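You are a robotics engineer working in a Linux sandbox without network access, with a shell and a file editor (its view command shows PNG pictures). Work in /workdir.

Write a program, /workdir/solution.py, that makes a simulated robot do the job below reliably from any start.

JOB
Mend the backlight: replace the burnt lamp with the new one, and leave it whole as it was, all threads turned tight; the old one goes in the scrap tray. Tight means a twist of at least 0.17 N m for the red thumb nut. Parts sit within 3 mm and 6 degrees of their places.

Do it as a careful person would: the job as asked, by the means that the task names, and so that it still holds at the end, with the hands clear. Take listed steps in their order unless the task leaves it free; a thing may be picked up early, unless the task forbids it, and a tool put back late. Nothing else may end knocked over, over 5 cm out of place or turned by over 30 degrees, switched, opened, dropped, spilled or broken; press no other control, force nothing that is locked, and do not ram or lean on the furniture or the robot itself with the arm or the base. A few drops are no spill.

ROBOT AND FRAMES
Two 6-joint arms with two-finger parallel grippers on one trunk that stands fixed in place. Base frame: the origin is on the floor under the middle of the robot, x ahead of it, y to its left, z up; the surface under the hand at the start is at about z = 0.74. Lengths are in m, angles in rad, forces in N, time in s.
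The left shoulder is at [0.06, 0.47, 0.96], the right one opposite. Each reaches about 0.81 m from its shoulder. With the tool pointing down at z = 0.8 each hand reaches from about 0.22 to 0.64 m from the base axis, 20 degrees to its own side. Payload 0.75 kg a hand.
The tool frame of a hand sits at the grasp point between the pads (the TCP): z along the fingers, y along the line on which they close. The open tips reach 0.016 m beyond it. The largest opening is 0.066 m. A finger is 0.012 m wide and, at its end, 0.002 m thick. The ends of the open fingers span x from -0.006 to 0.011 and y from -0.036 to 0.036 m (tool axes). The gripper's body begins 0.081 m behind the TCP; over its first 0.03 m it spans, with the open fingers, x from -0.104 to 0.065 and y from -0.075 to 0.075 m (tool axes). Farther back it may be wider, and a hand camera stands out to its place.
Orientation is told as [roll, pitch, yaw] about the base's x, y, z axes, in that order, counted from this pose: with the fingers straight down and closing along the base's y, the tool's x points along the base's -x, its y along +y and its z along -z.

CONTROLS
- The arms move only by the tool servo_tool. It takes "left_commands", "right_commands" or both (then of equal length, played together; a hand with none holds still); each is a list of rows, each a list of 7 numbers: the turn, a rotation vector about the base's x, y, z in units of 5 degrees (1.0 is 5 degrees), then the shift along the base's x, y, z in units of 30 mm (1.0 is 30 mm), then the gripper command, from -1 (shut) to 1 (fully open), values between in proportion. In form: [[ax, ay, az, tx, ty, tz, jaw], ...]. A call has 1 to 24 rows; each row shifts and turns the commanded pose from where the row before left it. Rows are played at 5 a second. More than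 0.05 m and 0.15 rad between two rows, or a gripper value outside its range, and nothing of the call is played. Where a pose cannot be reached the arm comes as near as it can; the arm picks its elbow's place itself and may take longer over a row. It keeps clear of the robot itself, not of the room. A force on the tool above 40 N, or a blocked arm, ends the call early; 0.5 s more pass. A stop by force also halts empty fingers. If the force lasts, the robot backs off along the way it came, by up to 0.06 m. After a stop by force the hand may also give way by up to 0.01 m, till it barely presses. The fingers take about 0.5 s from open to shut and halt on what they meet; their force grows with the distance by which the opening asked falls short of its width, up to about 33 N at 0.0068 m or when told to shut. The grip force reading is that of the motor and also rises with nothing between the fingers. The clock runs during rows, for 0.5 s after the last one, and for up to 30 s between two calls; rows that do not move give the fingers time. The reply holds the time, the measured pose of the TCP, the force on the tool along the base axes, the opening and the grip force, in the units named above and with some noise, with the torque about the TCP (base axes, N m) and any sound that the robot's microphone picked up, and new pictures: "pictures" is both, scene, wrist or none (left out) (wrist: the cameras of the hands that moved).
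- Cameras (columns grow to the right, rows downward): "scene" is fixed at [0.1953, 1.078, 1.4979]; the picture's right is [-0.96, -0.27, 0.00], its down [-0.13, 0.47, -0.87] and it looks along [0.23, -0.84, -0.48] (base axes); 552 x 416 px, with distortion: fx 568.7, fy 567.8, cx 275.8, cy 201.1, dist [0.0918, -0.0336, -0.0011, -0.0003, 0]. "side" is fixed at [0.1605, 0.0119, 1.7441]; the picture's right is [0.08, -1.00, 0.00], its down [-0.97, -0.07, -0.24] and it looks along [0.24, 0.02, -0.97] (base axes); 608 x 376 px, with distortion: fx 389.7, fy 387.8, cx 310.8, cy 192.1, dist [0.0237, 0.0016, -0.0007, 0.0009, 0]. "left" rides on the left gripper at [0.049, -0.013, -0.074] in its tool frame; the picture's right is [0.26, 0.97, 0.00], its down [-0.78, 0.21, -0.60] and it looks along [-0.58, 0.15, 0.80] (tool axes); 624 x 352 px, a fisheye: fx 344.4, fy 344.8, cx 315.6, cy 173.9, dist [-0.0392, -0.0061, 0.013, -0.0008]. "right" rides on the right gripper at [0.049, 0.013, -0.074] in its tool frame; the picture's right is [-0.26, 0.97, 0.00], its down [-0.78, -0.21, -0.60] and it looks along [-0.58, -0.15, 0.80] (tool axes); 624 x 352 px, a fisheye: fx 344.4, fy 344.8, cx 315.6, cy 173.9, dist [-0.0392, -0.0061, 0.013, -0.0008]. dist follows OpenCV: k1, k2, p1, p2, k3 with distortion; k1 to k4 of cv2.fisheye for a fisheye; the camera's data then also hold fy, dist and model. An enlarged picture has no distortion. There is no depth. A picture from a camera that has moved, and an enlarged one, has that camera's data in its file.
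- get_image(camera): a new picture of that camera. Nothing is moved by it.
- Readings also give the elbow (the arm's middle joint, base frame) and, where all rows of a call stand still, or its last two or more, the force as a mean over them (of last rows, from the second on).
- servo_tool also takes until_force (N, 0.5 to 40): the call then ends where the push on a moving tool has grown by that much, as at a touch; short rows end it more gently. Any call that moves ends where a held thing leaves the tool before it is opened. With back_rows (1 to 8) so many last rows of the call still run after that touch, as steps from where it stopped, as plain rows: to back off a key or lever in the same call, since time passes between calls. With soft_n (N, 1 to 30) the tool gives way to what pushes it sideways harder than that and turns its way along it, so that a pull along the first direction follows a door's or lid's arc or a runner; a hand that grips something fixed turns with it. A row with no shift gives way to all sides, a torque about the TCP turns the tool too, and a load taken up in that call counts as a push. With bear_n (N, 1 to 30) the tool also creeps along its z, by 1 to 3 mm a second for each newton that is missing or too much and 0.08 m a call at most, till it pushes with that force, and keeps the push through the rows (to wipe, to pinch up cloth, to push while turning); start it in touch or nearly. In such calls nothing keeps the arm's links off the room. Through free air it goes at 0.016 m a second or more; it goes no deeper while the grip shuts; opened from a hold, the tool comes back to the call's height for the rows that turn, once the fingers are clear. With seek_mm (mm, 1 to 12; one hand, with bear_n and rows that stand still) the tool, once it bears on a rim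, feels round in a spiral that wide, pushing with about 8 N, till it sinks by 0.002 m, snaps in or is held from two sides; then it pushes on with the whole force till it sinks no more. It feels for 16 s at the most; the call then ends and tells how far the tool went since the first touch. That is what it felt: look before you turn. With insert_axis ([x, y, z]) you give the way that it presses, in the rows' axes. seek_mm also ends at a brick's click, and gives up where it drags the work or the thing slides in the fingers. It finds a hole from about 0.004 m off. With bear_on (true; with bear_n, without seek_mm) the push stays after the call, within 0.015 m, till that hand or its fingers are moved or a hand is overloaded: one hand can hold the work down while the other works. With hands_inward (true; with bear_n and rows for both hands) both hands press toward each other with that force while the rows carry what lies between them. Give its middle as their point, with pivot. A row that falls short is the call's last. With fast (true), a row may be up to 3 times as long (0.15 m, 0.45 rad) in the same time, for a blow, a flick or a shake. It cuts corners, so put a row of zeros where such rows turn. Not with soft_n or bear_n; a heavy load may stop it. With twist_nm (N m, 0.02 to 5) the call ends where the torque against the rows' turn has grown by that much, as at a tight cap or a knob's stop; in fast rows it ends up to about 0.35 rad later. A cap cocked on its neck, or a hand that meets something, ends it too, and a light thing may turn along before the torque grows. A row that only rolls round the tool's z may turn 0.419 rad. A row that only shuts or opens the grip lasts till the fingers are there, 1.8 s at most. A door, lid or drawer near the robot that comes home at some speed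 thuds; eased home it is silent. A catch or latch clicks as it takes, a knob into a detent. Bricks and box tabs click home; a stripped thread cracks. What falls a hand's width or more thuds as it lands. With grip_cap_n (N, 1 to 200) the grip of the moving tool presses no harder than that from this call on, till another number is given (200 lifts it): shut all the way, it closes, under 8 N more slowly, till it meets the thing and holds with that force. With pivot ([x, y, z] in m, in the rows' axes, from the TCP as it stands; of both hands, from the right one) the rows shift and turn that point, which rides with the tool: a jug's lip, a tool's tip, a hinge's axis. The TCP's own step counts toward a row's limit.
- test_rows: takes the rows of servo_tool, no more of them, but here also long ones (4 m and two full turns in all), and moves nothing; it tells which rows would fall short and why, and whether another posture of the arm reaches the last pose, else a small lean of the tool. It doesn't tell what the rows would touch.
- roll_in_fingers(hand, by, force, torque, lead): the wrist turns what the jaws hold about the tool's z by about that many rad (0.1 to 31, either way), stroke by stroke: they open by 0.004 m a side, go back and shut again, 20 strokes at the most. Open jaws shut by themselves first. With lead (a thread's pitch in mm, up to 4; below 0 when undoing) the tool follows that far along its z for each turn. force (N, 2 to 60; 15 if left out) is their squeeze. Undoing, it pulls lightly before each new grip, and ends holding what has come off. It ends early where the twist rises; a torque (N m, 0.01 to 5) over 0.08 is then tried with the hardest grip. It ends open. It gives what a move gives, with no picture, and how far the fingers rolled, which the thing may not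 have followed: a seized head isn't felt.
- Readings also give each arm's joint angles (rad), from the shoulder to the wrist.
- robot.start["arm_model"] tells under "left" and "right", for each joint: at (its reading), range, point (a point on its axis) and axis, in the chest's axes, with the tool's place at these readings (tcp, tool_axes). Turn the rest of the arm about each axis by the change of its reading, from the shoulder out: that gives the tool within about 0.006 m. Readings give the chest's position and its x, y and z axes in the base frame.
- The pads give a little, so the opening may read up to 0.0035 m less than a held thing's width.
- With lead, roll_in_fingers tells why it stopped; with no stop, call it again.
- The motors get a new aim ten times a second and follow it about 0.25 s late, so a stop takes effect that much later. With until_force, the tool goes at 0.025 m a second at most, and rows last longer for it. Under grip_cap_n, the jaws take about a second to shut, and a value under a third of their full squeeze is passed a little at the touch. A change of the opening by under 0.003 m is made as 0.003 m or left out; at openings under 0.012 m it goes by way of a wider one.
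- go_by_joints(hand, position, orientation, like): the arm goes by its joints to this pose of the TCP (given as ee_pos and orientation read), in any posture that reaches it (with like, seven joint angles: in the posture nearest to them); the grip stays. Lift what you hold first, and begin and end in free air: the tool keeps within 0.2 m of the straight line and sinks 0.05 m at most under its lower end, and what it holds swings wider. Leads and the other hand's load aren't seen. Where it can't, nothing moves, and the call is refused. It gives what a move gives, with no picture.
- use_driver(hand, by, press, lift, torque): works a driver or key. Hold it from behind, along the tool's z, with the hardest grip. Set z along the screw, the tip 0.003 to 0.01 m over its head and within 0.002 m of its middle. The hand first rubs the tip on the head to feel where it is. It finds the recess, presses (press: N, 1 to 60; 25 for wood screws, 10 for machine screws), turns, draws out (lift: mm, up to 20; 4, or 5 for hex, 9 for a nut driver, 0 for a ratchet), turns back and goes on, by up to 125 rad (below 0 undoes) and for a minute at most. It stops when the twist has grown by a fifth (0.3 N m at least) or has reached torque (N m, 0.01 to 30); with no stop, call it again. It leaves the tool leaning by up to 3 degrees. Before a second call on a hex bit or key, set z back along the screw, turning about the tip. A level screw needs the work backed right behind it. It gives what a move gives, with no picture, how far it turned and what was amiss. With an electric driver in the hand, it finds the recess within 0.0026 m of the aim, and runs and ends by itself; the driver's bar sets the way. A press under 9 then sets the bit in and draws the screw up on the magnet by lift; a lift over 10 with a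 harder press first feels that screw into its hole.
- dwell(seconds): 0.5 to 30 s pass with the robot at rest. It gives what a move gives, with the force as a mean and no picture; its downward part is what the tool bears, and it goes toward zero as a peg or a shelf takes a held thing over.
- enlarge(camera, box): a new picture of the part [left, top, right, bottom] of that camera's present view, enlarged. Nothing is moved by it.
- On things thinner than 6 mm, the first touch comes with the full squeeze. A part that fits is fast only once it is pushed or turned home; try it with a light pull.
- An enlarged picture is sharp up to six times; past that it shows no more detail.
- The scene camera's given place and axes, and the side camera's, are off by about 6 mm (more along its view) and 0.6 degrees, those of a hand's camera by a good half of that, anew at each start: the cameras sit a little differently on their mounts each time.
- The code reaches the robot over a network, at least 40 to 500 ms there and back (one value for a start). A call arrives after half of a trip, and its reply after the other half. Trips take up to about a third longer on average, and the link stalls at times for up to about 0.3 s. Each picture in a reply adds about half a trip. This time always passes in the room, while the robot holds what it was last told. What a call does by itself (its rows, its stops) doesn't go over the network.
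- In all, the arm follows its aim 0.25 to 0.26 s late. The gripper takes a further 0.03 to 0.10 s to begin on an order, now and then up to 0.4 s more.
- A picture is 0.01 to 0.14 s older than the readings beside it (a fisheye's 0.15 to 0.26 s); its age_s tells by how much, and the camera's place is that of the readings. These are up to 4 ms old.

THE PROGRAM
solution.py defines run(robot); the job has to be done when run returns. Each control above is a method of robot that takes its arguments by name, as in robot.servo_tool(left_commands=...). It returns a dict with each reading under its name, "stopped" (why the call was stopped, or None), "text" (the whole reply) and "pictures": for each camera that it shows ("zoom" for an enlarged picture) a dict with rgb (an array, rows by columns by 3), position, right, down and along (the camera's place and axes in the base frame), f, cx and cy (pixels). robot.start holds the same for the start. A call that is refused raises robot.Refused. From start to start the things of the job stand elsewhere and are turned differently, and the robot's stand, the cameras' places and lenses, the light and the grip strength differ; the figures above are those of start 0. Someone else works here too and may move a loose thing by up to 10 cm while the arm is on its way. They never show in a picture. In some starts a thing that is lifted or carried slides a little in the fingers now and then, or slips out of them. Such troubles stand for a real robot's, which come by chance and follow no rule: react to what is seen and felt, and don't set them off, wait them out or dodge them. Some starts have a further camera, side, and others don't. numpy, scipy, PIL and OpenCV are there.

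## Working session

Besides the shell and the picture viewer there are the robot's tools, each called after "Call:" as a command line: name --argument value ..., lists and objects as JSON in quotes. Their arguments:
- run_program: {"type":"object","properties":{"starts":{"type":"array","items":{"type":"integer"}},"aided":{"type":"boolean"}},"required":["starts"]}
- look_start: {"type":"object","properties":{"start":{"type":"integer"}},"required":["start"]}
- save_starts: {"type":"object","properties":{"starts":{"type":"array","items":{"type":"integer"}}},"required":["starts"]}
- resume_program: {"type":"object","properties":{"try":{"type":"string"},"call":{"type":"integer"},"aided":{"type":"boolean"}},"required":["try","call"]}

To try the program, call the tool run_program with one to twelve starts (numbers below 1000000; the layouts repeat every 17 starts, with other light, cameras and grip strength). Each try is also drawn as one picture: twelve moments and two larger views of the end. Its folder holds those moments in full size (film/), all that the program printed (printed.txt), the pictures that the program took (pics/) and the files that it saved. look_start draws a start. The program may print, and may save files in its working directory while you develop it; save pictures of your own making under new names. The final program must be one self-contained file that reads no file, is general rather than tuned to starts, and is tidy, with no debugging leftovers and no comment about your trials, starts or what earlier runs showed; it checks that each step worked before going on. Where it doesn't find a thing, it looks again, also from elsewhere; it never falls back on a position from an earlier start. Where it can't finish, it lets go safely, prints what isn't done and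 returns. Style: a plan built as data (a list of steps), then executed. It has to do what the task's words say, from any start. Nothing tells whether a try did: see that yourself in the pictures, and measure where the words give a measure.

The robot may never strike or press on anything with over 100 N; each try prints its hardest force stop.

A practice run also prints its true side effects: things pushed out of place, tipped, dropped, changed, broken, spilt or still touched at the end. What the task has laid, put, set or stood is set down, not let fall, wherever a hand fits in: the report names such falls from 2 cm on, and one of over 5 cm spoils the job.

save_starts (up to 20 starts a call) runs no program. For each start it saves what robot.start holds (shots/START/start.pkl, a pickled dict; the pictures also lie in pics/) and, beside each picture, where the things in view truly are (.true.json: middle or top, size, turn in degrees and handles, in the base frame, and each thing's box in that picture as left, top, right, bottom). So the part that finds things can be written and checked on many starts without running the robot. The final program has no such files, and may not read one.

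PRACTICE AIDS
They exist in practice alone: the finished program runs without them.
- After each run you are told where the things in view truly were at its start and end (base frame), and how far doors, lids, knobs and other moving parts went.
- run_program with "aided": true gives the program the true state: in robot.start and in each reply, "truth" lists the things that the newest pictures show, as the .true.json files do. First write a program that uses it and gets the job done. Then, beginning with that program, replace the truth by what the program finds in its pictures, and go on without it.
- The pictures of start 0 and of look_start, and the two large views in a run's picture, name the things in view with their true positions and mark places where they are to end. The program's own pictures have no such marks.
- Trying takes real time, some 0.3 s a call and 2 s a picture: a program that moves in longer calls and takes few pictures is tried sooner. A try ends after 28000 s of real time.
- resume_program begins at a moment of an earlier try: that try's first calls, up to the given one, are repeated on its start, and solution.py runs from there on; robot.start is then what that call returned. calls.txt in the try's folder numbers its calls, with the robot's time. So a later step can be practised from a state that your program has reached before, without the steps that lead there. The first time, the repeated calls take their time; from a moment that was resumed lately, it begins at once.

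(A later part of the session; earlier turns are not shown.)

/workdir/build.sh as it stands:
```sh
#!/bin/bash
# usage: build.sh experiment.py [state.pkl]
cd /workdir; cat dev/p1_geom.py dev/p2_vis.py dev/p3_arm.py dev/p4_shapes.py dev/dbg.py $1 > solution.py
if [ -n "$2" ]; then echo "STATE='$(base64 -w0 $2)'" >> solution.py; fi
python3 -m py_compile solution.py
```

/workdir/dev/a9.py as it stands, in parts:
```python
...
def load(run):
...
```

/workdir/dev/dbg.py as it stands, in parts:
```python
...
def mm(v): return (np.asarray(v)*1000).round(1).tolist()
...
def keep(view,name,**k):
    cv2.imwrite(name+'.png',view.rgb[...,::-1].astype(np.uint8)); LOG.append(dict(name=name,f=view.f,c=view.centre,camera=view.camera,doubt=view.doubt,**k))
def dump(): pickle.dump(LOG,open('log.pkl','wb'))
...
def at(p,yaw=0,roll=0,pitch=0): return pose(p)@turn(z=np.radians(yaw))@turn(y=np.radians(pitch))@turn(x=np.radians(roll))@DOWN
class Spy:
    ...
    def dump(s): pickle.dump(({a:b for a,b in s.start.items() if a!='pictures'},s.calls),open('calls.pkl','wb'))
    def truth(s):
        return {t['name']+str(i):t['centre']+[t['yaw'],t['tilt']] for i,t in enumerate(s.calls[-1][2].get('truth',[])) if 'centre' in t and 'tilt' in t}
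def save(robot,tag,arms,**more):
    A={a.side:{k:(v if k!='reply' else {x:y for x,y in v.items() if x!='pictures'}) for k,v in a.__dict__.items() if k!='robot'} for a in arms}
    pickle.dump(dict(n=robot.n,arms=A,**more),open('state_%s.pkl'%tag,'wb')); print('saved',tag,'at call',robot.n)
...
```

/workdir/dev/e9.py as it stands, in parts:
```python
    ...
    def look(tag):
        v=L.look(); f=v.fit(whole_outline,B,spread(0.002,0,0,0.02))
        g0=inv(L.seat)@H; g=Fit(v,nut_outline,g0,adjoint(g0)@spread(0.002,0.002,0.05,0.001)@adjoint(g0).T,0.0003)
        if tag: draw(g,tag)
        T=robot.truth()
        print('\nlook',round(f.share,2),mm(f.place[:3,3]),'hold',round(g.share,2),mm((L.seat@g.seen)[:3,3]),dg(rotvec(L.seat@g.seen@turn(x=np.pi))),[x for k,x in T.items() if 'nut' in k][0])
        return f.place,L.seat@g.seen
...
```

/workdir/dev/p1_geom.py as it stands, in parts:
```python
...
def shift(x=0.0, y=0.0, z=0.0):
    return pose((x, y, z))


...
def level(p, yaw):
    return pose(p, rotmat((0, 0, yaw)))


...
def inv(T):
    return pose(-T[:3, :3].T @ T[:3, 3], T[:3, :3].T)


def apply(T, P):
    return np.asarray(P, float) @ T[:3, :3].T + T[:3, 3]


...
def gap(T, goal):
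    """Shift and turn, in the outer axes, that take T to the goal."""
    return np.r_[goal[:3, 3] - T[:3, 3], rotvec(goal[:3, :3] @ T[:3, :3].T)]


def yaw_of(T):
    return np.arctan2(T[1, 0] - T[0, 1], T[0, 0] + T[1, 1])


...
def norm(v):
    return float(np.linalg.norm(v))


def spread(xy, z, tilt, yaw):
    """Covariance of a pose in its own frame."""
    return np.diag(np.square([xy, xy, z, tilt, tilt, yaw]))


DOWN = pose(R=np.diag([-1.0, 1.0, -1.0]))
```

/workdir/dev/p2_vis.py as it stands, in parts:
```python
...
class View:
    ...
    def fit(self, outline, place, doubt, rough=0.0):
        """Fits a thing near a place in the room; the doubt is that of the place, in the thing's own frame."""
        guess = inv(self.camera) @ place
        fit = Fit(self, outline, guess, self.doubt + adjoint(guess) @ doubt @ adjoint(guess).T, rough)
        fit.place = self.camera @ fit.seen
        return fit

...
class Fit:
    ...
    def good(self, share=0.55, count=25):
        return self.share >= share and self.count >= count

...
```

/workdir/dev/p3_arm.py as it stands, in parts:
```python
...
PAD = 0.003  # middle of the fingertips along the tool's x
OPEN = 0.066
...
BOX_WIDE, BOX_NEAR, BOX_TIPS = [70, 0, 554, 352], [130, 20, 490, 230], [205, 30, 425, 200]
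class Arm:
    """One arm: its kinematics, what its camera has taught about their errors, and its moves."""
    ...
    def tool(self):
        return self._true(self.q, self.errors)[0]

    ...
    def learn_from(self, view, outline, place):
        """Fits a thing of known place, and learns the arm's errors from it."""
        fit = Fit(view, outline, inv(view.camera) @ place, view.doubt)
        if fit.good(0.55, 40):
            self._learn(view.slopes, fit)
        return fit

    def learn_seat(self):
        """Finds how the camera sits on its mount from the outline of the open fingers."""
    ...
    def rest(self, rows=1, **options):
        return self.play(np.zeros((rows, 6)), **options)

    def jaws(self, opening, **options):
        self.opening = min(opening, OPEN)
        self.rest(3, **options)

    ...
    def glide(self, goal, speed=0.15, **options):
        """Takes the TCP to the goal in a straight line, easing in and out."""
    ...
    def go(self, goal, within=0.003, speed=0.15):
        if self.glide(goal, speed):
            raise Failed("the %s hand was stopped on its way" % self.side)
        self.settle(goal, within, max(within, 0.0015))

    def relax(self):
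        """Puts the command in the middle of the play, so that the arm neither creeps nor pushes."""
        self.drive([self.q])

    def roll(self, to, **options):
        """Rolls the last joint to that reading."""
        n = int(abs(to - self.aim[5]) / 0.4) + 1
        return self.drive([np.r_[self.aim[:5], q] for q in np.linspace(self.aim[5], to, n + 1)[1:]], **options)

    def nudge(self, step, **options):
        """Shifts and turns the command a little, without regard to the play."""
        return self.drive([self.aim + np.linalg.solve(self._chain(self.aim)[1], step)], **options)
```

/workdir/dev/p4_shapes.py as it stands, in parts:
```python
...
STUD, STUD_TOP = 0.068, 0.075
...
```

```bash
cd /workdir; cat dev/p3_arm.py; cat dev/p4_shapes.py; cat dev/dbg.py; cat dev/lib.py
```

```text
# ---------------------------------------------------------------- arms

JOINTS = [0, 1, 3, 4, 5, 6]
MOUNT = {"left": twist([0.04858, -0.01287, -0.07398, -0.5438, -0.4185, 1.2640]),
         "right": twist([0.04858, 0.01287, -0.07398, -0.4482, -0.5824, 1.7590])}
PLAY = np.array([0.003, 0.015, 0.004, 0.002, 0.004, 0.003])  # rad that a command runs ahead of its joint
SAG = np.array([0.0, -0.016, -0.008, 0.0, 0.0, 0.0])  # rad between command and joint under the arm's weight
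JERK = 0.006  # rad; a joint that is sent less far than this may stick
TIP = 0.016  # fingertips beyond the TCP
PAD = 0.003  # middle of the fingertips along the tool's x
OPEN = 0.066
FINGER_LINES = 1e-3 * np.array([[[0.0, -0.2, 15.8], [6.5, -0.1, 16.0], [0, -1, 1]],
                                [[-2.9, 0.3, 10.8], [-13.3, 3.2, -17.8], [-1, -1, 0]],
                                [[9.4, 3.4, 12.2], [13.0, 11.2, -5.6], [1, 1, 1]]])
FINGER_HULL = 1e-3 * np.array([[-1.5, -0.3, 16], [9, -0.3, 16], [9, 2, 16], [-1.5, 2, 16], [-22, 5, -42],
                               [24, 5, -42], [20, 27, -40], [-20, 27, -40], [14, 30, -18], [14, 42, -30]])
BOX_WIDE, BOX_NEAR, BOX_TIPS = [70, 0, 554, 352], [130, 20, 490, 230], [205, 30, 425, 200]


class Arm:
    """One arm: its kinematics, what its camera has taught about their errors, and its moves."""

    def __init__(self, robot, side):
        self.robot, self.side = robot, side
        model, chest = robot.start["arm_model"][side], np.array(robot.start["chest position"])
        self.home = np.array(model["at"])[JOINTS]
        self.limits = np.array(model["range"])[JOINTS]
        self.points = np.array(model["point"])[JOINTS] + chest
        self.axes = np.array(model["axis"])[JOINTS]
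        self.axes /= np.linalg.norm(self.axes, axis=1, keepdims=True)
        axes = Rotation.from_matrix(np.array(model["tool_axes"]).T).as_matrix()
        self.home_tool = pose(np.array(model["tcp"]) + chest, axes)
        # errors: six joint offsets, the shoulder's place, the camera's seat, two wrist joints' give
        self.errors = np.zeros(17)
        self.doubt = np.diag(np.square([0.04] + [0.025] * 5 + [0.012] * 3 + [0.0035] * 3 + [0.006] * 3 + [0.05] * 2))
        self.q = self.home
        self._read(robot.start)
        self.aim = self.q  # the command, as the readings at which it would hold the joints without friction
        self.opening = self.width

    # -- kinematics

    def _chain(self, q):
        T, points, axes = np.eye(4), [], []
        for point, axis, angle in zip(self.points, self.axes, q - self.home):
            points.append(apply(T, point))
            axes.append(T[:3, :3] @ axis)
            R = rotmat(axis * angle)
            T = T @ pose(point - R @ point, R)
        T = T @ self.home_tool
        return T, np.vstack([np.cross(axes, T[:3, 3] - points).T, np.transpose(axes)])

    def _true(self, q, errors):
        J = self._chain(q)[1]
        q = q + errors[:6] + np.r_[0, 0, 0, errors[15:] * J[2, 3:5], 0]
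        T, J = self._chain(q)
        return pose(errors[6:9]) @ T, J

    def _seat(self, errors):
        return MOUNT[self.side] @ twist(errors[9:15])

    def solve(self, goal, q=None, true=True):
        """Joint readings that put the tool at the goal, or None."""
        q = np.array(self.q if q is None else q)
        for _ in range(40):
            T, J = self._true(q, self.errors) if true else self._chain(q)
            miss = gap(T, goal)
            if np.abs(miss).max() < 2e-6:
                return q
            step = np.linalg.solve(J.T @ J + 1e-6 * np.eye(6), J.T @ miss)
            q += step * min(1.0, 0.4 / np.abs(step).max())
            q[2] = max(q[2], 0.22)
        return None

    @property
    def tool(self):
        return self._true(self.q, self.errors)[0]

    @property
    def seat(self):
        return self._seat(self.errors)

    # -- readings and pictures

    def _read(self, reply):
        side = self.side
        self.reply = reply
        self.width = reply[side + "_gripper_width"]
        self.force = np.array(reply[side + "_ft_force"])
        q = np.array(reply[side + "_joint angles"])[JOINTS]
        R = Rotation.from_euler("xyz", reply[side + "_orientation"]).as_matrix() @ DOWN[:3, :3]
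        self._refine(q, pose(reply[side + "_ee_pos"], R), 6e-4)

    def _refine(self, q, tool, turn_noise):
        """Blends the coarse joint readings with the finer reading of the tool's pose."""
        T, J = self._chain(q)
        w = 1 / np.square([1e-4] * 3 + [turn_noise] * 3)
        self.q = q + np.linalg.solve(J.T @ (J * w[:, None]) + np.eye(6) / 1e-3 ** 2, J.T @ (w * gap(T, tool)))

    def look(self, box=BOX_NEAR):
        view = View(self.robot.enlarge(camera=self.side, box=box)["pictures"]["zoom"])
        self._refine(self.q, view.camera @ inv(MOUNT[self.side]), 1e-4)
        view.camera = self.tool @ self.seat
        view.slopes = self._slopes(lambda errors: self._true(self.q, errors)[0] @ self._seat(errors))
        J = adjoint(inv(view.camera) @ pose(self.tool[:3, 3])) @ self._chain(self.q)[1]
        view.doubt = view.slopes @ self.doubt @ view.slopes.T + J @ J.T * 8e-4 ** 2 + spread(2e-4, 2e-4, 1e-3, 1e-3)
        view.bare = view.free.copy()
        for side in (-1, 1):
            view.mask_out(apply(inv(self.seat), (FINGER_HULL + [0, self.width / 2, 0]) * [1, side, 1]))
        return view

    def _slopes(self, camera):
        back = inv(camera(self.errors))
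        return np.transpose([untwist(back @ camera(self.errors + step)) / 1e-5 for step in 1e-5 * np.eye(17)])

    def _learn(self, slopes, fit):
        gain = self.doubt @ slopes.T @ np.linalg.inv(fit.doubt)
        self.errors = self.errors + gain @ untwist(fit.guess @ inv(fit.seen))
        self.doubt = self.doubt - gain @ (fit.doubt - fit.left) @ gain.T

    def learn_from(self, view, outline, place):
        """Fits a thing of known place, and learns the arm's errors from it."""
        fit = Fit(view, outline, inv(view.camera) @ place, view.doubt)
        if fit.good(0.55, 40):
            self._learn(view.slopes, fit)
        return fit

    def learn_seat(self):
        """Finds how the camera sits on its mount from the outline of the open fingers."""
        def fingers(eye):
            lines = FINGER_LINES + np.outer([1, 1, 0], [0, self.width / 2, 0])
            return [line_edge("dark", *line * [1, side, 1], 0.001) for side in (-1, 1) for line in lines]
        view = self.look()
        view.free = view.bare
        slopes = self._slopes(self._seat)
        fit = Fit(view, fingers, inv(self.seat), slopes @ self.doubt @ slopes.T + spread(1e-4, 1e-4, 2e-4, 2e-4))
        if fit.good(0.75):
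            self._learn(slopes, fit)
        return fit

    # -- moves

    def play(self, rows, **options):
        rows = [[float(v) for v in row] + [self.opening / OPEN * 2 - 1] for row in rows]
        for first in range(0, len(rows), 24):
            self._read(self.robot.servo_tool(**{self.side + "_commands": rows[first:first + 24]}, **options))
            if self.reply["stopped"]:
                self.aim = self.q - SAG
                break
        return self.reply["stopped"]

    def rest(self, rows=1, **options):
        return self.play(np.zeros((rows, 6)), **options)

    def jaws(self, opening, **options):
        self.opening = min(opening, OPEN)
        self.rest(3, **options)

    def drive(self, aims, **options):
        """Takes the command through these aims, one a row."""
        rows = []
        for aim in aims:
            step = gap(self._chain(self.aim + SAG)[0], self._chain(aim + SAG)[0])
            longest = 0.145 if (aim - self.aim)[:5].any() else 0.41
            parts = int(max(norm(step[:3]) / 0.048, norm(step[3:]) / longest)) + 1
            rows += [np.r_[step[3:] / np.radians(5), step[:3] / 0.03] / parts] * parts
            self.aim = aim
        return self.play(rows, **options)

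    def follow(self, path, free=True, **options):
        """Drives through joint readings, taking up each joint's play as it sets off."""
        lead, last, run, aims = np.clip(self.aim - self.q, -PLAY, PLAY), self.q, np.zeros(6), []
        for q in path:
            way = np.sign(q - last) * (np.abs(q - last) > 3e-4)
            run = np.where(way * run < 0, 0, run) + q - last
            lead, last = np.where(way != 0, PLAY * way, lead), q
            aims.append(q + lead)
        stopped = self.drive(aims, **options)
        if free and not stopped:
            self.aim = self.aim + 0.5 * (self.q - last) * (np.abs(run) > JERK)
        return stopped

    def glide(self, goal, speed=0.15, **options):
        """Takes the TCP to the goal in a straight line, easing in and out."""
        start, end = self.tool, self.posture(goal)
        if end is None:
            raise Failed("the %s hand cannot reach %s" % (self.side, goal[:3, 3].round(3)))
        length = norm(goal[:3, 3] - start[:3, 3])
        n = int(max(length / (0.2 * speed), np.abs(end - self.q).max() / min(0.13, speed)) * 1.2) + 1
        path = []
        for t in np.arange(1, n + 1) / n:
            t -= np.sin(2 * np.pi * t) / (8 * np.pi)
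            q = self.q + t * (end - self.q)
            straight = self.solve(pose(start[:3, 3] + t * (goal - start)[:3, 3], self._true(q, self.errors)[0]), q)
            path.append(q if straight is None else straight)
        return self.follow(path, **options)

    def posture(self, goal):
        """Joint readings for the goal with the elbow up and bent, or None."""
        towards = goal[:3, 3] - self.points[1]
        heading = np.arctan2(towards[1], towards[0])
        roll = wrap(yaw_of(goal @ DOWN) - heading)
        q = self.solve(goal, [heading * self.axes[0, 2], 0.6, 1.1, 0.0, 1.45, roll])
        if q is None or q[2] < 0.42 or (q < self.limits[:, 0] + 0.04).any() or (q > self.limits[:, 1] - 0.04).any():
            return None
        return q

    def settle(self, goal, within, height=0.0015, tries=8):
        """Comes up to the goal from above and from one side until the readings put the tool there."""
        for _ in range(tries):
            miss, q = gap(self.tool, goal), self.solve(goal)
            if norm(miss[:2]) < within and abs(miss[2]) < height and norm(miss[3:]) < 0.02:
                return True
            if q is None:
                break
            back = 0.008 * np.where([0, 1, 1, 0, 1, 0], np.sign(np.linalg.solve(self._chain(q)[1], [0, 0, 1, 0, 0, 0])), 1)
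            self.follow([q + back, q + back, q + back / 2, q, q])
        return False

    def go(self, goal, within=0.003, speed=0.15):
        if self.glide(goal, speed):
            raise Failed("the %s hand was stopped on its way" % self.side)
        self.settle(goal, within, max(within, 0.0015))

    def relax(self):
        """Puts the command in the middle of the play, so that the arm neither creeps nor pushes."""
        self.drive([self.q])

    def roll(self, to, **options):
        """Rolls the last joint to that reading."""
        n = int(abs(to - self.aim[5]) / 0.4) + 1
        return self.drive([np.r_[self.aim[:5], q] for q in np.linspace(self.aim[5], to, n + 1)[1:]], **options)

    def nudge(self, step, **options):
        """Shifts and turns the command a little, without regard to the play."""
        return self.drive([self.aim + np.linalg.solve(self._chain(self.aim)[1], step)], **options)


# ---------------------------------------------------------------- the parts (x along a part, z up from its foot)

PLATE = (0.080, 0.028)
WINDOW = (0.050, 0.022)
BASE, BASE_TOP = (0.095, 0.045), 0.016
STUD, STUD_TOP = 0.068, 0.075
PILE = 0.048
NUT_RADIUS, NUT_HEIGHT = 0.012, 0.014


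def block(half, low, high, x=0.0):
    return (x - half[0], -half[1], low), (x + half[0], half[1], high)


def frame_edges(top, eye, others=()):
    """Outline of the wooden frame whose top face lies at that height."""
    (a, b), (c, d), low = PLATE, WINDOW, top - 0.012
    bars = [((-a, -b, low), (a, -d, top)), ((-a, d, low), (a, b, top)),
            ((-a, -b, low), (-c, b, top)), ((c, -b, low), (a, b, top))]
    edges = box_edges("warm", PLATE, low, top, eye) + box_edges("warm", WINDOW, low, top, eye, hole=True)
    return unhidden(edges, eye, bars + list(others))


def base_edges(eye, others=()):
    return unhidden(box_edges("slate", BASE, 0, BASE_TOP - 0.001, eye, walls=False), eye, others)


def whole_outline(eye):
    top = BASE_TOP + PILE
    nuts = [block((0.013, 0.013), top, top + 0.015, x) for x in (-STUD, STUD)]
    return frame_edges(top, eye, nuts) + base_edges(eye, nuts + [block(PLATE, BASE_TOP, top)])


def nut_outline(eye):
    return [round_edge("red", (0, 0), NUT_RADIUS - 0.0003, 0.002, NUT_HEIGHT - 0.0005, eye, n=60)]

import pickle
np.set_printoptions(precision=4, suppress=True, linewidth=200)
LOG=[]
def mm(v): return (np.asarray(v)*1000).round(1).tolist()
def dg(v): return np.degrees(v).round(2).tolist()
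def draw(fit,name):
    im=fit.view.rgb[...,::-1].astype(np.uint8).copy(); im[fit.view.free==0,0]=90
    if hasattr(fit,'hits') and len(fit.hits)==len(fit.uv):
        for u,g in zip(fit.uv,fit.hits): cv2.circle(im,tuple(int(round(x)) for x in u),1,(0,255,0) if g else (0,0,255),-1)
    cv2.imwrite(name+'.png',im)
def keep(view,name,**k):
    cv2.imwrite(name+'.png',view.rgb[...,::-1].astype(np.uint8)); LOG.append(dict(name=name,f=view.f,c=view.centre,camera=view.camera,doubt=view.doubt,**k))
def dump(): pickle.dump(LOG,open('log.pkl','wb'))
def brief(r):
    return ' | '.join(l for l in r['text'].split('\n') if not any(l.startswith(k) for k in ('chest','left_elbow','right_elbow')) and 'joints allow' not in l and 'joint angles' not in l and not l.startswith(OTHER[0]))
OTHER=['right_']
def state(arms): return repr({a.side:(a.errors.tolist(),a.doubt.tolist(),a.opening) for a in arms})
def at(p,yaw=0,roll=0,pitch=0): return pose(p)@turn(z=np.radians(yaw))@turn(y=np.radians(pitch))@turn(x=np.radians(roll))@DOWN
class Spy:
    def __init__(s,robot,n=0): s.r=robot; s.start=robot.start; s.Refused=robot.Refused; s.calls=[]; s.n=n
    def __getattr__(s,n):
        def f(**k):
            r=getattr(s.r,n)(**k); s.n+=1; s.calls.append((n,k,{a:b for a,b in r.items() if a!='pictures'})); return r
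        return f
    def dump(s): pickle.dump(({a:b for a,b in s.start.items() if a!='pictures'},s.calls),open('calls.pkl','wb'))
    def truth(s):
        return {t['name']+str(i):t['centre']+[t['yaw'],t['tilt']] for i,t in enumerate(s.calls[-1][2].get('truth',[])) if 'centre' in t and 'tilt' in t}
def save(robot,tag,arms,**more):
    A={a.side:{k:(v if k!='reply' else {x:y for x,y in v.items() if x!='pictures'}) for k,v in a.__dict__.items() if k!='robot'} for a in arms}
    pickle.dump(dict(n=robot.n,arms=A,**more),open('state_%s.pkl'%tag,'wb')); print('saved',tag,'at call',robot.n)
def restore(robot):
    import base64
    S=pickle.loads(base64.b64decode(STATE)); robot=Spy(robot,S['n']); arms=[]
    for side in ('left','right'):
        a=Arm.__new__(Arm); a.__dict__.update(S['arms'][side]); a.robot=robot; arms.append(a)
    return robot,arms[0],arms[1],S
import pickle,numpy as np
exec(''.join(open('/workdir/dev/'+f).read() for f in ('p1_geom.py','p2_vis.py','p3_arm.py','p4_shapes.py','dbg.py')))
class Fake:
    def __init__(s,start): s.start=start
def rd(r,side): return pose(r[side+'_ee_pos'],Rotation.from_euler('xyz',r[side+'_orientation']).as_matrix()@DOWN[:3,:3])
```

```bash
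cd /workdir; cat dev/e7.py; echo ------; cat dev/e8.py; echo -----; cat dev/e10.py; ls runs; ls runs/013_start2 runs/014_start2; ls runs/013_start2/pics | head -30
```

```text
def run(robot):
    robot=Spy(robot)
    L=Arm(robot,'left'); R=Arm(robot,'right')
    B=level([0.475,0.14,0.748],-np.pi/2)
    R.glide(at([0.30,-0.3,0.98]))
    c=B[:3,3]
    k=0
    for p,o in (([-0.04,0,0.2],(0,0,0)),([0,0.04,0.15],(-90,0,0)),([0,0.0,0.15],(60,10,0)),([-0.02,0.04,0.15],(-45,0,10))):
        G=at(c+p,*o); L.glide(G); L.rest()
        if k<1: f=L.learn_seat()
        v=L.look(); f=L.locate(v,whole_outline,B,spread(0,0,0,0)); k+=1
    n=apply(B,[-STUD,0,0.064])
    L.jaws(0.036)
    G=at(n+[0,0,0.05],-30); L.glide(G); L.roll(-2.8); L.rest(); yaw=np.degrees(yaw_of(L.tool@DOWN))
    def go(G):
        k=len(robot.calls); L.go(G,0.0012,0.05); print('go',len(robot.calls)-k,mm(gap(L.tool,G)[:3]),dg(gap(L.tool,G)[3:]))
    def st(tag): print('  ',tag,'tool',mm(L.tool[:3,3]-n),'w',L.width,'F',L.force,'Tz',L.reply['left_ft_torque'][2],L.reply['stopped'])
    go(at(n+[0,0,0.04],yaw)); go(at(n+[0,0,0.019],yaw)); L.relax(); h=0
    for i in range(22):
        v=L.look(); tr=robot.truth(); f=L.locate(v,whole_outline,B,spread(0.002,0,0,0.02))
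        if f.place is not None: B=f.place
        g=L.locate(v,nut_outline,B@shift(-STUD,0,0.064+h),spread(0.0003,0.002,0,0),rough=0.0003)
        if g.place is not None: h=(inv(B)@g.place)[2,3]-0.064
        if i%3==0 or i>10: draw(f,'base%d'%i); draw(g,'nut%d'%i)
        n=apply(B,[-STUD,0,0.064])
        print(i,robot.n,'B',mm(B[:3,3]),dg(yaw_of(B)),round(f.share,2),f.count,'h',mm(h),round(g.share,2),[x for k,x in tr.items() if 'nut' in k or 'base' in k])
        if i in (0,10,12,14): save(robot,'s%d'%i,[L,R],B=B,h=h,yaw=yaw)
        if h>0.0105: break
        G=at(n+[0,0,0.019+h],yaw); miss=gap(L.tool,G)
        if norm(miss[:2])>0.002 or abs(miss[2])>0.002: go(G); L.relax()
        L.jaws(0.0); st('shut')
        if L.width<0.02: break
        if L.roll(2.8): break
        st('turned')
        L.jaws(0.036); L.roll(-2.8); L.nudge(np.r_[0.5*gap(L.tool,G)[:3]+[0,0,0.0007],0,0,0])
    robot.dump()
------
def run(robot):
    robot,L,R,S=restore(robot); B=S['B']; yaw=S['yaw']
    n=apply(B,[-STUD,0,0.064])
    def st(tag): print('  ',tag,'tool',mm(L.tool[:3,3]-n),'w',L.width,'F',L.force,'Tz',L.reply['left_ft_torque'][2],L.reply['stopped'])
    L.jaws(0.0); st('shut'); 
    v=L.look(BOX_TIPS); keep(v,'held0')
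    G=L.tool; L.glide(shift(z=0.012)@G,0.02); st('up'); v=L.look(BOX_TIPS); keep(v,'held1'); print(robot.truth())
    L.glide(shift(-0.0,0,0.03)@G,0.03); st('up'); v=L.look(BOX_TIPS); keep(v,'held2',seat=L.seat,B=B); print(robot.truth())
    save(robot,'held',[L,R],B=B,yaw=yaw)
    L.roll(0.0); L.rest(); v=L.look(BOX_TIPS); keep(v,'held3',seat=L.seat,B=B)
    L.glide(shift(0.02,0,0.0)@L.tool,0.03);  v=L.look(BOX_TIPS); keep(v,'held4',seat=L.seat,B=B); v=L.look([270,60,370,160]); keep(v,'held5',seat=L.seat,B=B)
    dump(); robot.dump()
-----
def run(robot):
    robot,L,R,S=restore(robot); B=S['B']; yaw=S['yaw']; H=S['H']; tip=apply(B,[-STUD,0,STUD_TOP])+[-0.0016,-0.0003,-0.002]
    def where(): return (L.tool@H)[:3,3]-tip
    def goal(p):
        G=at(tip+p,yaw); return shift(*(G[:3,3]-(G@H)[:3,3]))@G
    def report():
        L.look(BOX_TIPS); T=robot.truth(); print('   truth',[x for k,x in T.items() if 'nut' in k][0],[x for k,x in T.items() if 'base' in k])
    for method in 'BA':
      for i in range(6):
        c=0.0013*np.array([np.cos(i*1.05),np.sin(i*1.05),0]); k=robot.n
        L.glide(goal(c+[0,0,0.007]),0.05); L.go(goal(c+[0,0,0.002]),0.001,0.02); print(method,i,'from',mm(where()))
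        L.glide(goal(c+[0,0,-0.002]),0.01,free=False); print('   touch',mm(where()),L.force[2])
        if method=='B':
            tr=[]
            for s in range(14):
                if where()[2]<-0.0014: break
                ang=np.sqrt(np.arange(3*s+1,3*s+4)*9.0)
                L.follow([L.solve(goal(c+[0.00013*a*np.cos(a),0.00013*a*np.sin(a),-0.002])) for a in ang],free=False); tr.append(mm(where())+[L.force[2]])
            print('   ',[[float(x) for x in t] for t in tr])
            L.glide(goal(np.r_[where()[:2],-0.005]),0.01,free=False)
        else:
            L.rest(2,bear_n=2,seek_mm=3); print('   ',brief(L.reply)[-330:]); L.aim=L.q+[0,0.02,0,0,0,0]
        print('   end',mm(where()),L.force,'calls',robot.n-k); report()
        L.glide(shift(z=0.010)@L.tool,0.03)
    robot.dump()
002_start2
004_start2
005_start19
005_start2
006_start5
007_start2
008_start2
009_start2
010_start2
011_start2
012_start2
013_start2
014_start2
015_start2
016_start2
017_start2
018_start2
runs/013_start2:
base0.png
base11.png
base12.png
base13.png
base14.png
base15.png
base16.png
base17.png
base18.png
base19.png
base20.png
base21.png
base3.png
base6.png
base9.png
calls.pkl
calls.txt
film
film.png
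nut0.png
nut11.png
nut12.png
nut13.png
nut14.png
nut15.png
nut16.png
nut17.png
nut18.png
nut19.png
nut20.png
nut21.png
nut3.png
nut6.png
nut9.png
pics
printed.txt
solution.py
state_s0.pkl
state_s10.pkl
state_s12.pkl
state_s14.pkl

runs/014_start2:
calls.pkl
calls.txt
film
film.png
held0.png
held1.png
held2.png
held3.png
held4.png
held5.png
log.pkl
pics
printed.txt
solution.py
state_held.pkl
000_left.json
000_left.png
000_right.json
000_right.png
000_scene.json
000_scene.png
000_side.json
000_side.png
004_zoom.json
004_zoom.png
005_zoom.json
005_zoom.png
010_zoom.json
010_zoom.png
015_zoom.json
015_zoom.png
019_zoom.json
019_zoom.png
030_zoom.json
030_zoom.png
038_zoom.json
038_zoom.png
046_zoom.json
046_zoom.png
054_zoom.json
054_zoom.png
062_zoom.json
062_zoom.png
070_zoom.json
070_zoom.png
```

```bash
cd /workdir; cat dev/e9.py; echo ----; cat runs/013_start2/printed.txt | head -60; cat runs/013_start2/pics/030_zoom.json; cat shots/2/pics/*scene*.true.json | head -80
```

```text
def run(robot):
    robot,L,R,S=restore(robot); B=S['B']; yaw=S['yaw']
    n=apply(B,[-STUD,0,0.064+0.0064])
    G=at(n,yaw)@shift(-PAD,0,-0.0165); L.go(G,0.001); L.relax(); L.jaws(0); L.glide(shift(z=0.015)@L.tool,0.03)
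    def st(tag): print('  ',tag,'nut',mm((L.tool@H)[:3,3]-tip),'Fz',L.force[2],L.reply['stopped'] or '',end=' |')
    H=shift(PAD,0,0.0165)@turn(x=np.pi)
    def look(tag):
        v=L.look(); f=v.fit(whole_outline,B,spread(0.002,0,0,0.02))
        g0=inv(L.seat)@H; g=Fit(v,nut_outline,g0,adjoint(g0)@spread(0.002,0.002,0.05,0.001)@adjoint(g0).T,0.0003)
        if tag: draw(g,tag)
        T=robot.truth()
        print('\nlook',round(f.share,2),mm(f.place[:3,3]),'hold',round(g.share,2),mm((L.seat@g.seen)[:3,3]),dg(rotvec(L.seat@g.seen@turn(x=np.pi))),[x for k,x in T.items() if 'nut' in k][0])
        return f.place,L.seat@g.seen
    for i,d in enumerate(((0,0),(1,0),(-1,0),(0,1),(0,-1),(2,0),(-2,0),(0,2),(0,-2),(3,0),(0,3),(-3,0),(0,-3))):
        B,H=look('h%d%d'%d); tip=apply(B,[-STUD,0,STUD_TOP]); B=level(B[:3,3],yaw_of(B))
        if i==0: save(robot,'held',[L,R],B=B,yaw=yaw,H=H)
        G=at(tip+np.r_[d,4]*0.001,yaw); G=shift(*(G[:3,3]-(G@H)[:3,3]))@G
        k=robot.n; L.go(G,0.0008,0.05); print(d,'calls',robot.n-k,end=''); st('hover')
        L.glide(shift(z=-0.004)@G,0.01,free=False); st('0')
        for z in (-2,-4,-6):
            L.nudge(np.array([0,0,-0.002,0,0,0])); st(z)
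        L.glide(shift(z=0.012)@L.tool,0.03); 
    robot.dump()
----
go 2 [0.5, -0.4, 0.0] [-0.12, 0.12, 0.19]
go 1 [-0.4, 0.8, -0.4] [0.04, 0.09, -0.1]
0 24 B [475.3, 139.7, 748.0] -89.94 0.8 90 h -0.2 0.92 [[0.475, 0.208, 0.819, -90.0, 0], [0.475, 0.072, 0.819, -90.0, 0], [0.475, 0.14, 0.786, -90.0, 0]]
saved s0 at call 24
   shut tool [1.1, 0.1, 20.7] w 0.0233 F [-0.2  0.7  1.3] Tz 0.06 None
   turned tool [0.6, -0.4, 21.4] w 0.0233 F [ 0.2 -0.1 -0.4] Tz -0.06 None
1 30 B [475.9, 139.8, 748.0] -89.96 0.82 93 h 0.6 0.9 [[0.475, 0.208, 0.82, -131.0, 0], [0.475, 0.072, 0.819, -90.0, 0], [0.475, 0.14, 0.786, -90.0, 0]]
   shut tool [0.1, -0.1, 21.0] w 0.0226 F [-1.1  0.9  0. ] Tz -0.04 None
   turned tool [-0.0, -0.4, 22.0] w 0.0226 F [-3.9  2.1  1.6] Tz -0.03 None
2 36 B [476.2, 139.6, 748.0] -89.95 0.82 92 h 1.5 0.92 [[0.475, 0.208, 0.821, -171.0, 0], [0.475, 0.072, 0.819, -90.0, 0], [0.475, 0.14, 0.786, -90.0, 0]]
   shut tool [0.6, 0.0, 21.5] w 0.0233 F [-1.8  0.2 -0.1] Tz 0.01 None
   turned tool [0.4, -0.6, 22.2] w 0.0233 F [ 2.2 -1.8  3.1] Tz -0.01 None
3 42 B [476.4, 139.6, 748.0] -89.96 0.93 105 h 2.6 0.9 [[0.475, 0.208, 0.822, 149.0, 0], [0.475, 0.072, 0.819, -90.0, 0], [0.475, 0.14, 0.786, -90.0, 0]]
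   shut tool [-0.2, 0.2, 21.7] w 0.0233 F [ 3.2 -2.4  1.2] Tz -0.05 None
   turned tool [-0.3, -0.0, 22.4] w 0.0233 F [ 1.1 -0.5  2.3] Tz -0.03 None
4 48 B [476.8, 139.4, 748.0] -89.96 0.91 105 h 3.5 0.9 [[0.475, 0.208, 0.822, 109.0, 0], [0.475, 0.072, 0.819, -90.0, 0], [0.475, 0.14, 0.786, -90.0, 0]]
   shut tool [-0.8, 0.3, 22.1] w 0.0228 F [-5.3  2.6 -0.2] Tz -0.04 None
   turned tool [-0.5, 0.2, 23.0] w 0.0226 F [-4.8  3.7 -0.1] Tz 0.01 None
5 54 B [476.9, 139.5, 748.0] -89.99 0.93 104 h 4.5 0.9 [[0.475, 0.208, 0.823, 69.0, 0], [0.475, 0.072, 0.819, -90.0, 0], [0.475, 0.14, 0.786, -90.0, 0]]
   shut tool [0.1, 0.0, 23.0] w 0.0233 F [ 3.9 -1.6  0.1] Tz -0.02 None
   turned tool [-0.2, -0.3, 23.5] w 0.0233 F [-2.4  0.6  0.9] Tz -0.07 None
6 60 B [477.1, 139.5, 748.0] -89.98 0.92 107 h 5.5 0.9 [[0.475, 0.208, 0.824, 30.0, 0], [0.475, 0.072, 0.819, -90.0, 0], [0.475, 0.14, 0.786, -90.0, 0]]
   shut tool [-0.1, -0.1, 23.1] w 0.0233 F [ 3.8 -2.  -0.1] Tz -0.01 None
   turned tool [-0.5, -0.2, 23.8] w 0.0233 F [-1.3  0.2  0.1] Tz 0.02 None
7 66 B [477.4, 139.5, 748.0] -89.97 0.93 107 h 6.4 0.88 [[0.475, 0.208, 0.825, -10.0, 0], [0.475, 0.072, 0.819, -90.0, 0], [0.475, 0.14, 0.786, -90.0, 0]]
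   shut tool [-0.5, 0.2, 23.8] w 0.0226 F [-3.8  1.6 -0.8] Tz -0.03 None
   turned tool [-0.8, -0.1, 24.0] w 0.0226 F [-3.5  2.1 -0.5] Tz 0.0 None
8 72 B [477.5, 139.4, 748.0] -89.99 0.92 104 h 6.5 0.88 [[0.475, 0.208, 0.825, -51.0, 0], [0.475, 0.072, 0.819, -90.0, 0], [0.475, 0.14, 0.786, -90.0, 0]]
   shut tool [-0.6, 0.2, 24.0] w 0.023 F [-2.6  1.7  0.6] Tz -0.03 None
   turned tool [-0.7, 0.1, 25.1] w 0.023 F [-0.4 -0.4 -0.2] Tz -0.02 None
9 78 B [477.5, 139.4, 748.0] -89.96 0.91 106 h 6.6 0.88 [[0.475, 0.208, 0.825, -90.0, 0], [0.475, 0.072, 0.819, -90.0, 0], [0.475, 0.14, 0.786, -90.0, 0]]
   shut tool [-0.9, -0.1, 24.9] w 0.023 F [ 1.3 -0.6  0.7] Tz -0.03 None
   turned tool [-1.0, -0.0, 25.8] w 0.023 F [ 0.1 -0.5  0.5] Tz -0.06 None
10 84 B [477.5, 139.3, 748.0] -89.97 0.92 108 h 6.4 0.88 [[0.475, 0.208, 0.825, -133.0, 0], [0.475, 0.072, 0.819, -90.0, 0], [0.475, 0.14, 0.786, -90.0, 0]]
saved s10 at call 84
   shut tool [-0.6, 0.2, 26.4] w 0.0228 F [-3.   1.2 -0.5] Tz 0.0 None
   turned tool [-0.7, -0.2, 26.4] w 0.0228 F [ 0.4 -0.2  0. ] Tz -0.02 None
11 90 B [477.8, 139.4, 748.0] -89.98 0.92 110 h 6.4 0.88 [[0.475, 0.208, 0.825, -173.0, 0], [0.475, 0.072, 0.819, -90.0, 0], [0.475, 0.14, 0.786, -90.0, 0]]
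   shut tool [-0.2, 0.3, 26.5] w 0.0233 F [-2.3  1.   0.1] Tz -0.02 None
   turned tool [-0.6, -0.1, 26.3] w 0.0233 F [ 3.3 -3.1 -0.4] Tz -0.02 None
12 96 B [477.7, 139.4, 748.0] -89.97 0.92 107 h 6.8 0.87 [[0.475, 0.208, 0.825, 147.0, 0], [0.475, 0.072, 0.819, -90.0, 0], [0.475, 0.14, 0.786, -90.0, 0]]
saved s12 at call 96
   shut tool [-0.1, -0.3, 27.4] w 0.023 F [-5.8  3.2  0.2] Tz -0.01 None
   turned tool [0.2, -0.5, 28.3] w 0.023 F [ 1.3 -1.   0.5] Tz 0.01 None
13 102 B [478.0, 139.2, 748.0] -89.99 0.92 109 h 6.0 0.88 [[0.476, 0.208, 0.825, 105.0, 0], [0.475, 0.072, 0.819, -90.0, 0], [0.475, 0.14, 0.786, -90.0, 0]]
   shut tool [0.4, 0.3, 26.8] w 0.0228 F [ 2.2 -1.1 -0.2] Tz 0.0 None
   turned tool [-0.5, 0.0, 27.3] w 0.0228 F [-1.   1.6 -0.2] Tz -0.01 None
14 108 B [477.8, 139.5, 748.0] -90.0 0.91 111 h 6.6 0.88 [[0.475, 0.208, 0.825, 64.0, 0], [0.475, 0.072, 0.819, -90.0, 0], [0.475, 0.14, 0.786, -90.0, 0]]
saved s14 at call 108
   shut tool [-0.0, 0.2, 27.5] w 0.0233 F [ 2.6 -1.   1.5] Tz -0.03 None
   turned tool [-0.5, 0.1, 27.5] w 0.0233 F [-4.3  2.9  0.3] Tz -0.03 None
15 114 B [478.1, 139.4, 748.0] -89.99 0.92 110 h 6.6 0.9 [[0.475, 0.208, 0.825, 26.0, 0], [0.475, 0.072, 0.819, -90.0, 0], [0.475, 0.14, 0.786, -90.0, 0]]
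   shut tool [0.2, 0.3, 26.8] w 0.023 F [-2.4  0.3  0.3] Tz -0.04 None
   turned tool [-0.7, 0.1, 27.1] w 0.023 F [-0.3  0.   0.6] Tz 0.04 None
16 120 B [477.9, 139.5, 748.0] -90.04 0.91 109 h 6.6 0.87 [[0.475, 0.208, 0.825, -14.0, 0], [0.475, 0.072, 0.819, -90.0, 0], [0.475, 0.14, 0.786, -90.0, 0]]
   shut tool [-0.6, 0.0, 27.0] w 0.0228 F [ 1.7 -1.4  0.1] Tz -0.02 None
   turned tool [-0.4, 0.0, 27.2] w 0.0228 F [-2.7  2.6  1. ] Tz -0.06 None
17 126 B [478.3, 139.4, 748.0] -90.01 0.91 106 h 6.1 0.85 [[0.476, 0.208, 0.825, -53.0, 0], [0.475, 0.072, 0.819, -90.0, 0], [0.475, 0.14, 0.786, -90.0, 0]]
   shut tool [-0.7, -0.0, 26.7] w 0.0233 F [ 2.7 -1.4 -0.4] Tz 0.02 None
   turned tool [-0.5, 0.4, 26.8] w 0.0233 F [-3.9  2.1  0.4] Tz 0.0 None
{"position": [0.5244, 0.2032, 0.9073], "right": [0.0142, -0.9996, -0.0257], "down": [-0.8183, -0.0263, 0.5743], "along": [-0.5747, 0.0128, -0.8183], "f": 486.3, "cx": 324.2, "cy": 401.1, "age_s": 0.195}{"time_s": 0.0, "things": [{"name": "new lamp", "centre": [0.342, -0.13, 0.753], "size": [0.086, 0.034, 0.01], "yaw": -7.0, "tilt": 0, "foot_top_z": [0.748, 0.758], "box": [186, 338, 245, 370]}, {"name": "white reflector", "centre": [0.475, 0.14, 0.774], "size": [0.16, 0.056, 0.02], "yaw": -90.0, "tilt": 0, "foot_top_z": [0.764, 0.784], "box": [231, 177, 282, 242]}, {"name": "blue diffuser frame", "centre": [0.475, 0.14, 0.788], "size": [0.16, 0.056, 0.008], "yaw": -90.0, "tilt": 0, "foot_top_z": [0.784, 0.792], "box": [231, 175, 282, 235]}, {"name": "opal pane", "centre": [0.475, 0.14, 0.796], "size": [0.16, 0.056, 0.008], "yaw": -90.0, "tilt": 0, "foot_top_z": [0.792, 0.8], "box": [231, 172, 282, 231]}, {"name": "wooden field frame", "centre": [0.475, 0.14, 0.806], "size": [0.16, 0.056, 0.012], "yaw": -90.0, "tilt": 0, "foot_top_z":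 [0.8, 0.812], "box": [231, 160, 282, 229]}, {"name": "red thumb nut", "centre": [0.475, 0.208, 0.819], "size": [0.024, 0.024, 0.014], "yaw": -90.0, "tilt": 0, "foot_top_z": [0.812, 0.826], "box": [240, 157, 253, 169]}, {"name": "red thumb nut", "centre": [0.475, 0.072, 0.819], "size": [0.024, 0.024, 0.014], "yaw": -90.0, "tilt": 0, "foot_top_z": [0.812, 0.826], "box": [258, 205, 272, 219]}, {"name": "scrap tray", "top": [0.52, -0.095, 0.752], "size": [0.142, 0.102], "yaw": 90.0}, {"name": "backlight base", "centre": [0.475, 0.14, 0.786], "size": [0.19, 0.09, 0.075], "yaw": -90.0, "tilt": 0, "foot_top_z": [0.748, 0.823], "box": [222, 162, 293, 256]}, {"name": "repair kit board", "centre": [0.45, 0.14, 0.748], "size": [0.68, 0.32, 0.016], "yaw": -90.0, "tilt": 0, "foot_top_z": [0.74, 0.756], "box": [138, 119, 398, 412]}, {"name": "scrap tray", "centre": [0.52, -0.095, 0.76], "size": [0.15, 0.11, 0.025], "yaw": -90.0, "tilt": 0, "foot_top_z": [0.748, 0.773], "box": [275, 258, 369, 356]}, {"name": "backlight leaflet", "centre": [0.748, 0.089, 0.873], "size": [0.42, 0.193, 0.265], "yaw": -81.0, "tilt": 0, "foot_top_z": [0.74, 1.005], "box": [305, 25, 556, 308]}]}
```

```bash
cd /workdir; ls shots/2/pics shots/5/pics; cat mont.py; python3 - <<'E'
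import json,glob,os
for s in range(17):
    T={}
    for f in glob.glob('shots/%d/pics/*.true.json'%s):
        for t in json.load(open(f))['things']:
            if 'centre' in t: T[t['name']]=t
    g=lambda n:(T[n]['centre'][:2],T[n]['yaw']) if n in T else None
    print(s,g('backlight base')[0],'lamp',g('new lamp'),'tray',g('scrap tray'),'side' if os.path.exists('shots/%d/pics/000_side.png'%s) else '')
E
```

```text
shots/2/pics:
000_left.json
000_left.png
000_left.true.json
000_right.json
000_right.png
000_right.true.json
000_scene.json
000_scene.png
000_scene.true.json
000_side.json
000_side.png
000_side.true.json

shots/5/pics:
000_left.json
000_left.png
000_left.true.json
000_right.json
000_right.png
000_right.true.json
000_scene.json
000_scene.png
000_scene.true.json
000_side.json
000_side.png
000_side.true.json
import cv2, numpy as np, sys
def mont(files, out, cols=3, w=624, labels=None):
    ims=[]
    for k,f in enumerate(files):
        im=cv2.imread(f) if isinstance(f,str) else f.copy()
        if im is None: im=np.zeros((100,624,3),np.uint8)
        s=w/im.shape[1]
        im=cv2.resize(im,(w,int(im.shape[0]*s)),interpolation=cv2.INTER_AREA if s<1 else cv2.INTER_CUBIC)
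        lab=labels[k] if labels else ('/'.join(f.split('/')[-3:]) if isinstance(f,str) else str(k))
        cv2.putText(im,lab,(4,14),0,0.45,(0,255,255),1)
        ims.append(im)
    rows=[]
    for i in range(0,len(ims),cols):
        r=ims[i:i+cols]; h=max(a.shape[0] for a in r)
        r=np.hstack([np.pad(a,((0,h-a.shape[0]),(0,0),(0,0))) for a in r])
        rows.append(np.pad(r,((0,0),(0,w*min(cols,len(ims))-r.shape[1]),(0,0))))
    cv2.imwrite(out,np.vstack(rows))
if __name__=='__main__':
    mont(sys.argv[4:],sys.argv[1],int(sys.argv[2]),int(sys.argv[3]))
0 [0.475, 0.14] lamp ([0.317, -0.018], 122.0) tray ([0.52, -0.095], -90.0) side
1 [0.425, 0.04] lamp ([0.31, -0.036], -1.0) tray ([0.415, -0.209], 151.0) side
2 [0.475, 0.14] lamp ([0.342, -0.13], -7.0) tray ([0.52, -0.095], -90.0) side
3 [0.425, 0.14] lamp ([0.298, 0.023], -99.0) tray ([0.47, -0.095], -90.0) side
4 [0.425, 0.14] lamp ([0.524, 0.116], 85.0) tray ([0.47, -0.095], -90.0) side
5 [0.475, 0.04] lamp ([0.332, -0.128], -9.0) tray ([0.491, -0.179], 95.0) side
6 [0.475, 0.04] lamp ([0.336, -0.08], 138.0) tray ([0.52, -0.195], -90.0) side
7 [0.475, 0.04] lamp ([0.32, -0.27], -130.0) tray ([0.52, -0.195], -90.0) side
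8 [0.475, 0.04] lamp ([0.326, -0.227], 42.0) tray ([0.52, -0.195], -90.0) side
9 [0.475, 0.09] lamp ([0.346, 0.06], -17.0) tray ([0.377, -0.158], 110.0) side
10 [0.425, 0.04] lamp ([0.283, -0.192], -66.0) tray ([0.47, -0.195], -90.0) side
11 [0.475, 0.14] lamp ([0.337, -0.189], 40.0) tray ([0.52, -0.095], -90.0) side
12 [0.475, 0.04] lamp ([0.32, -0.151], 142.0) tray ([0.496, -0.172], 50.0) side
13 [0.475, 0.14] lamp ([0.31, -0.119], 99.0) tray ([0.457, -0.109], 84.0) side
14 [0.475, 0.04] lamp ([0.327, -0.275], -17.0) tray ([0.495, -0.178], -30.0) side
15 [0.425, 0.04] lamp ([0.295, -0.266], -40.0) tray ([0.47, -0.195], -90.0) side
16 [0.475, 0.04] lamp ([0.318, -0.047], 64.0) tray ([0.454, -0.184], 52.0) side
```

```bash
cd /workdir; python3 - <<'E'
import cv2,numpy as np,os
ims=[]
for s in range(34):
    f='shots/%d/pics/000_side.png'%s
    if os.path.exists(f) and len(ims)<4:
        im=cv2.imread(f)[40:260,120:480]; im=cv2.resize(im,None,fx=1.6,fy=1.6,interpolation=cv2.INTER_CUBIC); cv2.putText(im,str(s),(5,20),0,0.7,(0,0,255),2); ims.append(im)
cv2.imwrite('view/m.png',np.vstack([np.hstack(ims[:2]),np.hstack(ims[2:])]))
E
```

```text
(no output)
```

View /workdir/view/m.png

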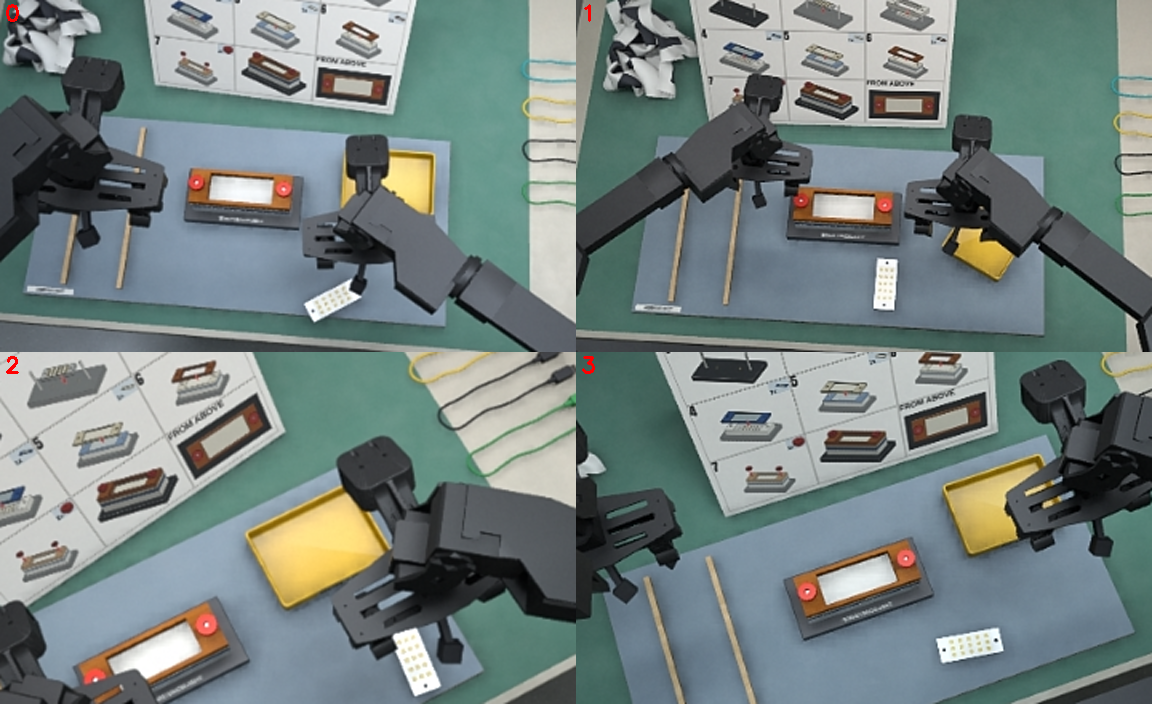

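```bash
cd /workdir; cat > dev/e11.py <<'E'
def run(robot):
    robot=Spy(robot)
    L=Arm(robot,'left'); R=Arm(robot,'right')
    B=level([0.475,0.14,0.748],-np.pi/2)
    R.glide(at([0.30,-0.3,0.98]))
    c=B[:3,3]
    k=0
    for p,o in (([-0.04,0,0.2],(0,0,0)),([0,0.04,0.15],(-90,0,0)),([0,0.0,0.15],(60,10,0)),([-0.02,0.04,0.15],(-45,0,10))):
        G=at(c+p,*o); L.glide(G); L.rest()
        if k<1: f=L.learn_seat()
        v=L.look(); f=L.learn_from(v,whole_outline,B); k+=1; print('cal',round(f.share,2),f.count)
    def st(tag): print('  ',tag,'tool',mm(L.tool[:3,3]),'w',L.width,'F',L.force,L.reply['stopped'])
    for x in (-STUD,STUD):
        n=apply(B,[x,0,0.064])
        L.jaws(0.036)
        G=at(n+[0,0,0.05],-30); L.glide(G); L.roll(-2.8); L.rest(); yaw=np.degrees(yaw_of(L.tool@DOWN))
        L.go(at(n+[0,0,0.04],yaw),0.0015,0.05); L.go(at(n+[0,0,0.019],yaw),0.0012,0.05); L.relax(); h=0; Bl=B
        for i in range(9):
            v=L.look(); f=v.fit(whole_outline,Bl,spread(0.002,0,0,0.02))
            if f.good(): Bl=f.place
            g=v.fit(nut_outline,Bl@shift(x,0,0.064+h),spread(0.0003,0.002,0,0),rough=0.0003)
            if g.good(): h=(inv(Bl)@g.place)[2,3]-0.064
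            n=apply(Bl,[x,0,0.064]); print(i,mm(Bl[:3,3]),round(f.share,2),'h',mm(h),round(g.share,2))
            if i==8: break
            G=at(n+[0,0,0.019+h],yaw); miss=gap(L.tool,G)
            if norm(miss[:2])>0.002 or abs(miss[2])>0.002: L.go(G,0.0012,0.05); L.relax()
            L.jaws(0.0); L.roll(2.8); L.jaws(0.036); L.roll(-2.8); L.nudge(np.r_[0.5*gap(L.tool,G)[:3]+[0,0,0.0007],0,0,0])
        G=at(n+[0,0,0.0064],yaw)@shift(-PAD,0,-0.0175); L.go(G,0.001,0.05); L.relax(); L.jaws(0); st('shut')
        L.glide(shift(z=0.02)@L.tool,0.03); st('up')
        p=apply(B,[x,-0.085,0]); L.glide(at([p[0],p[1],L.tool[2,3]],yaw)); L.go(at(p+[0,0,0.025],yaw)); L.glide(at(p+[0,0,0.016],yaw),0.02,free=False); st('down')
        L.jaws(0.036); L.glide(at(p+[0,0,0.035],yaw),0.05); keep(L.look(),'parked%d'%(x>0)); print(robot.truth()); L.glide(at(p+[0,0,0.11],yaw))
    L.jaws(OPEN)
    L.go(at(c+[0,0,0.12],-90)); save(robot,'nuts_off',[L,R],B=B)
    keep(L.look(),'over'); keep(L.look(BOX_WIDE),'overw')
    L.go(at(c+[0,0.235,0.15],0)); keep(L.look(BOX_WIDE),'rails')
    dump(); robot.dump()
E
./build.sh dev/e11.py
```

```text
(no output)
```

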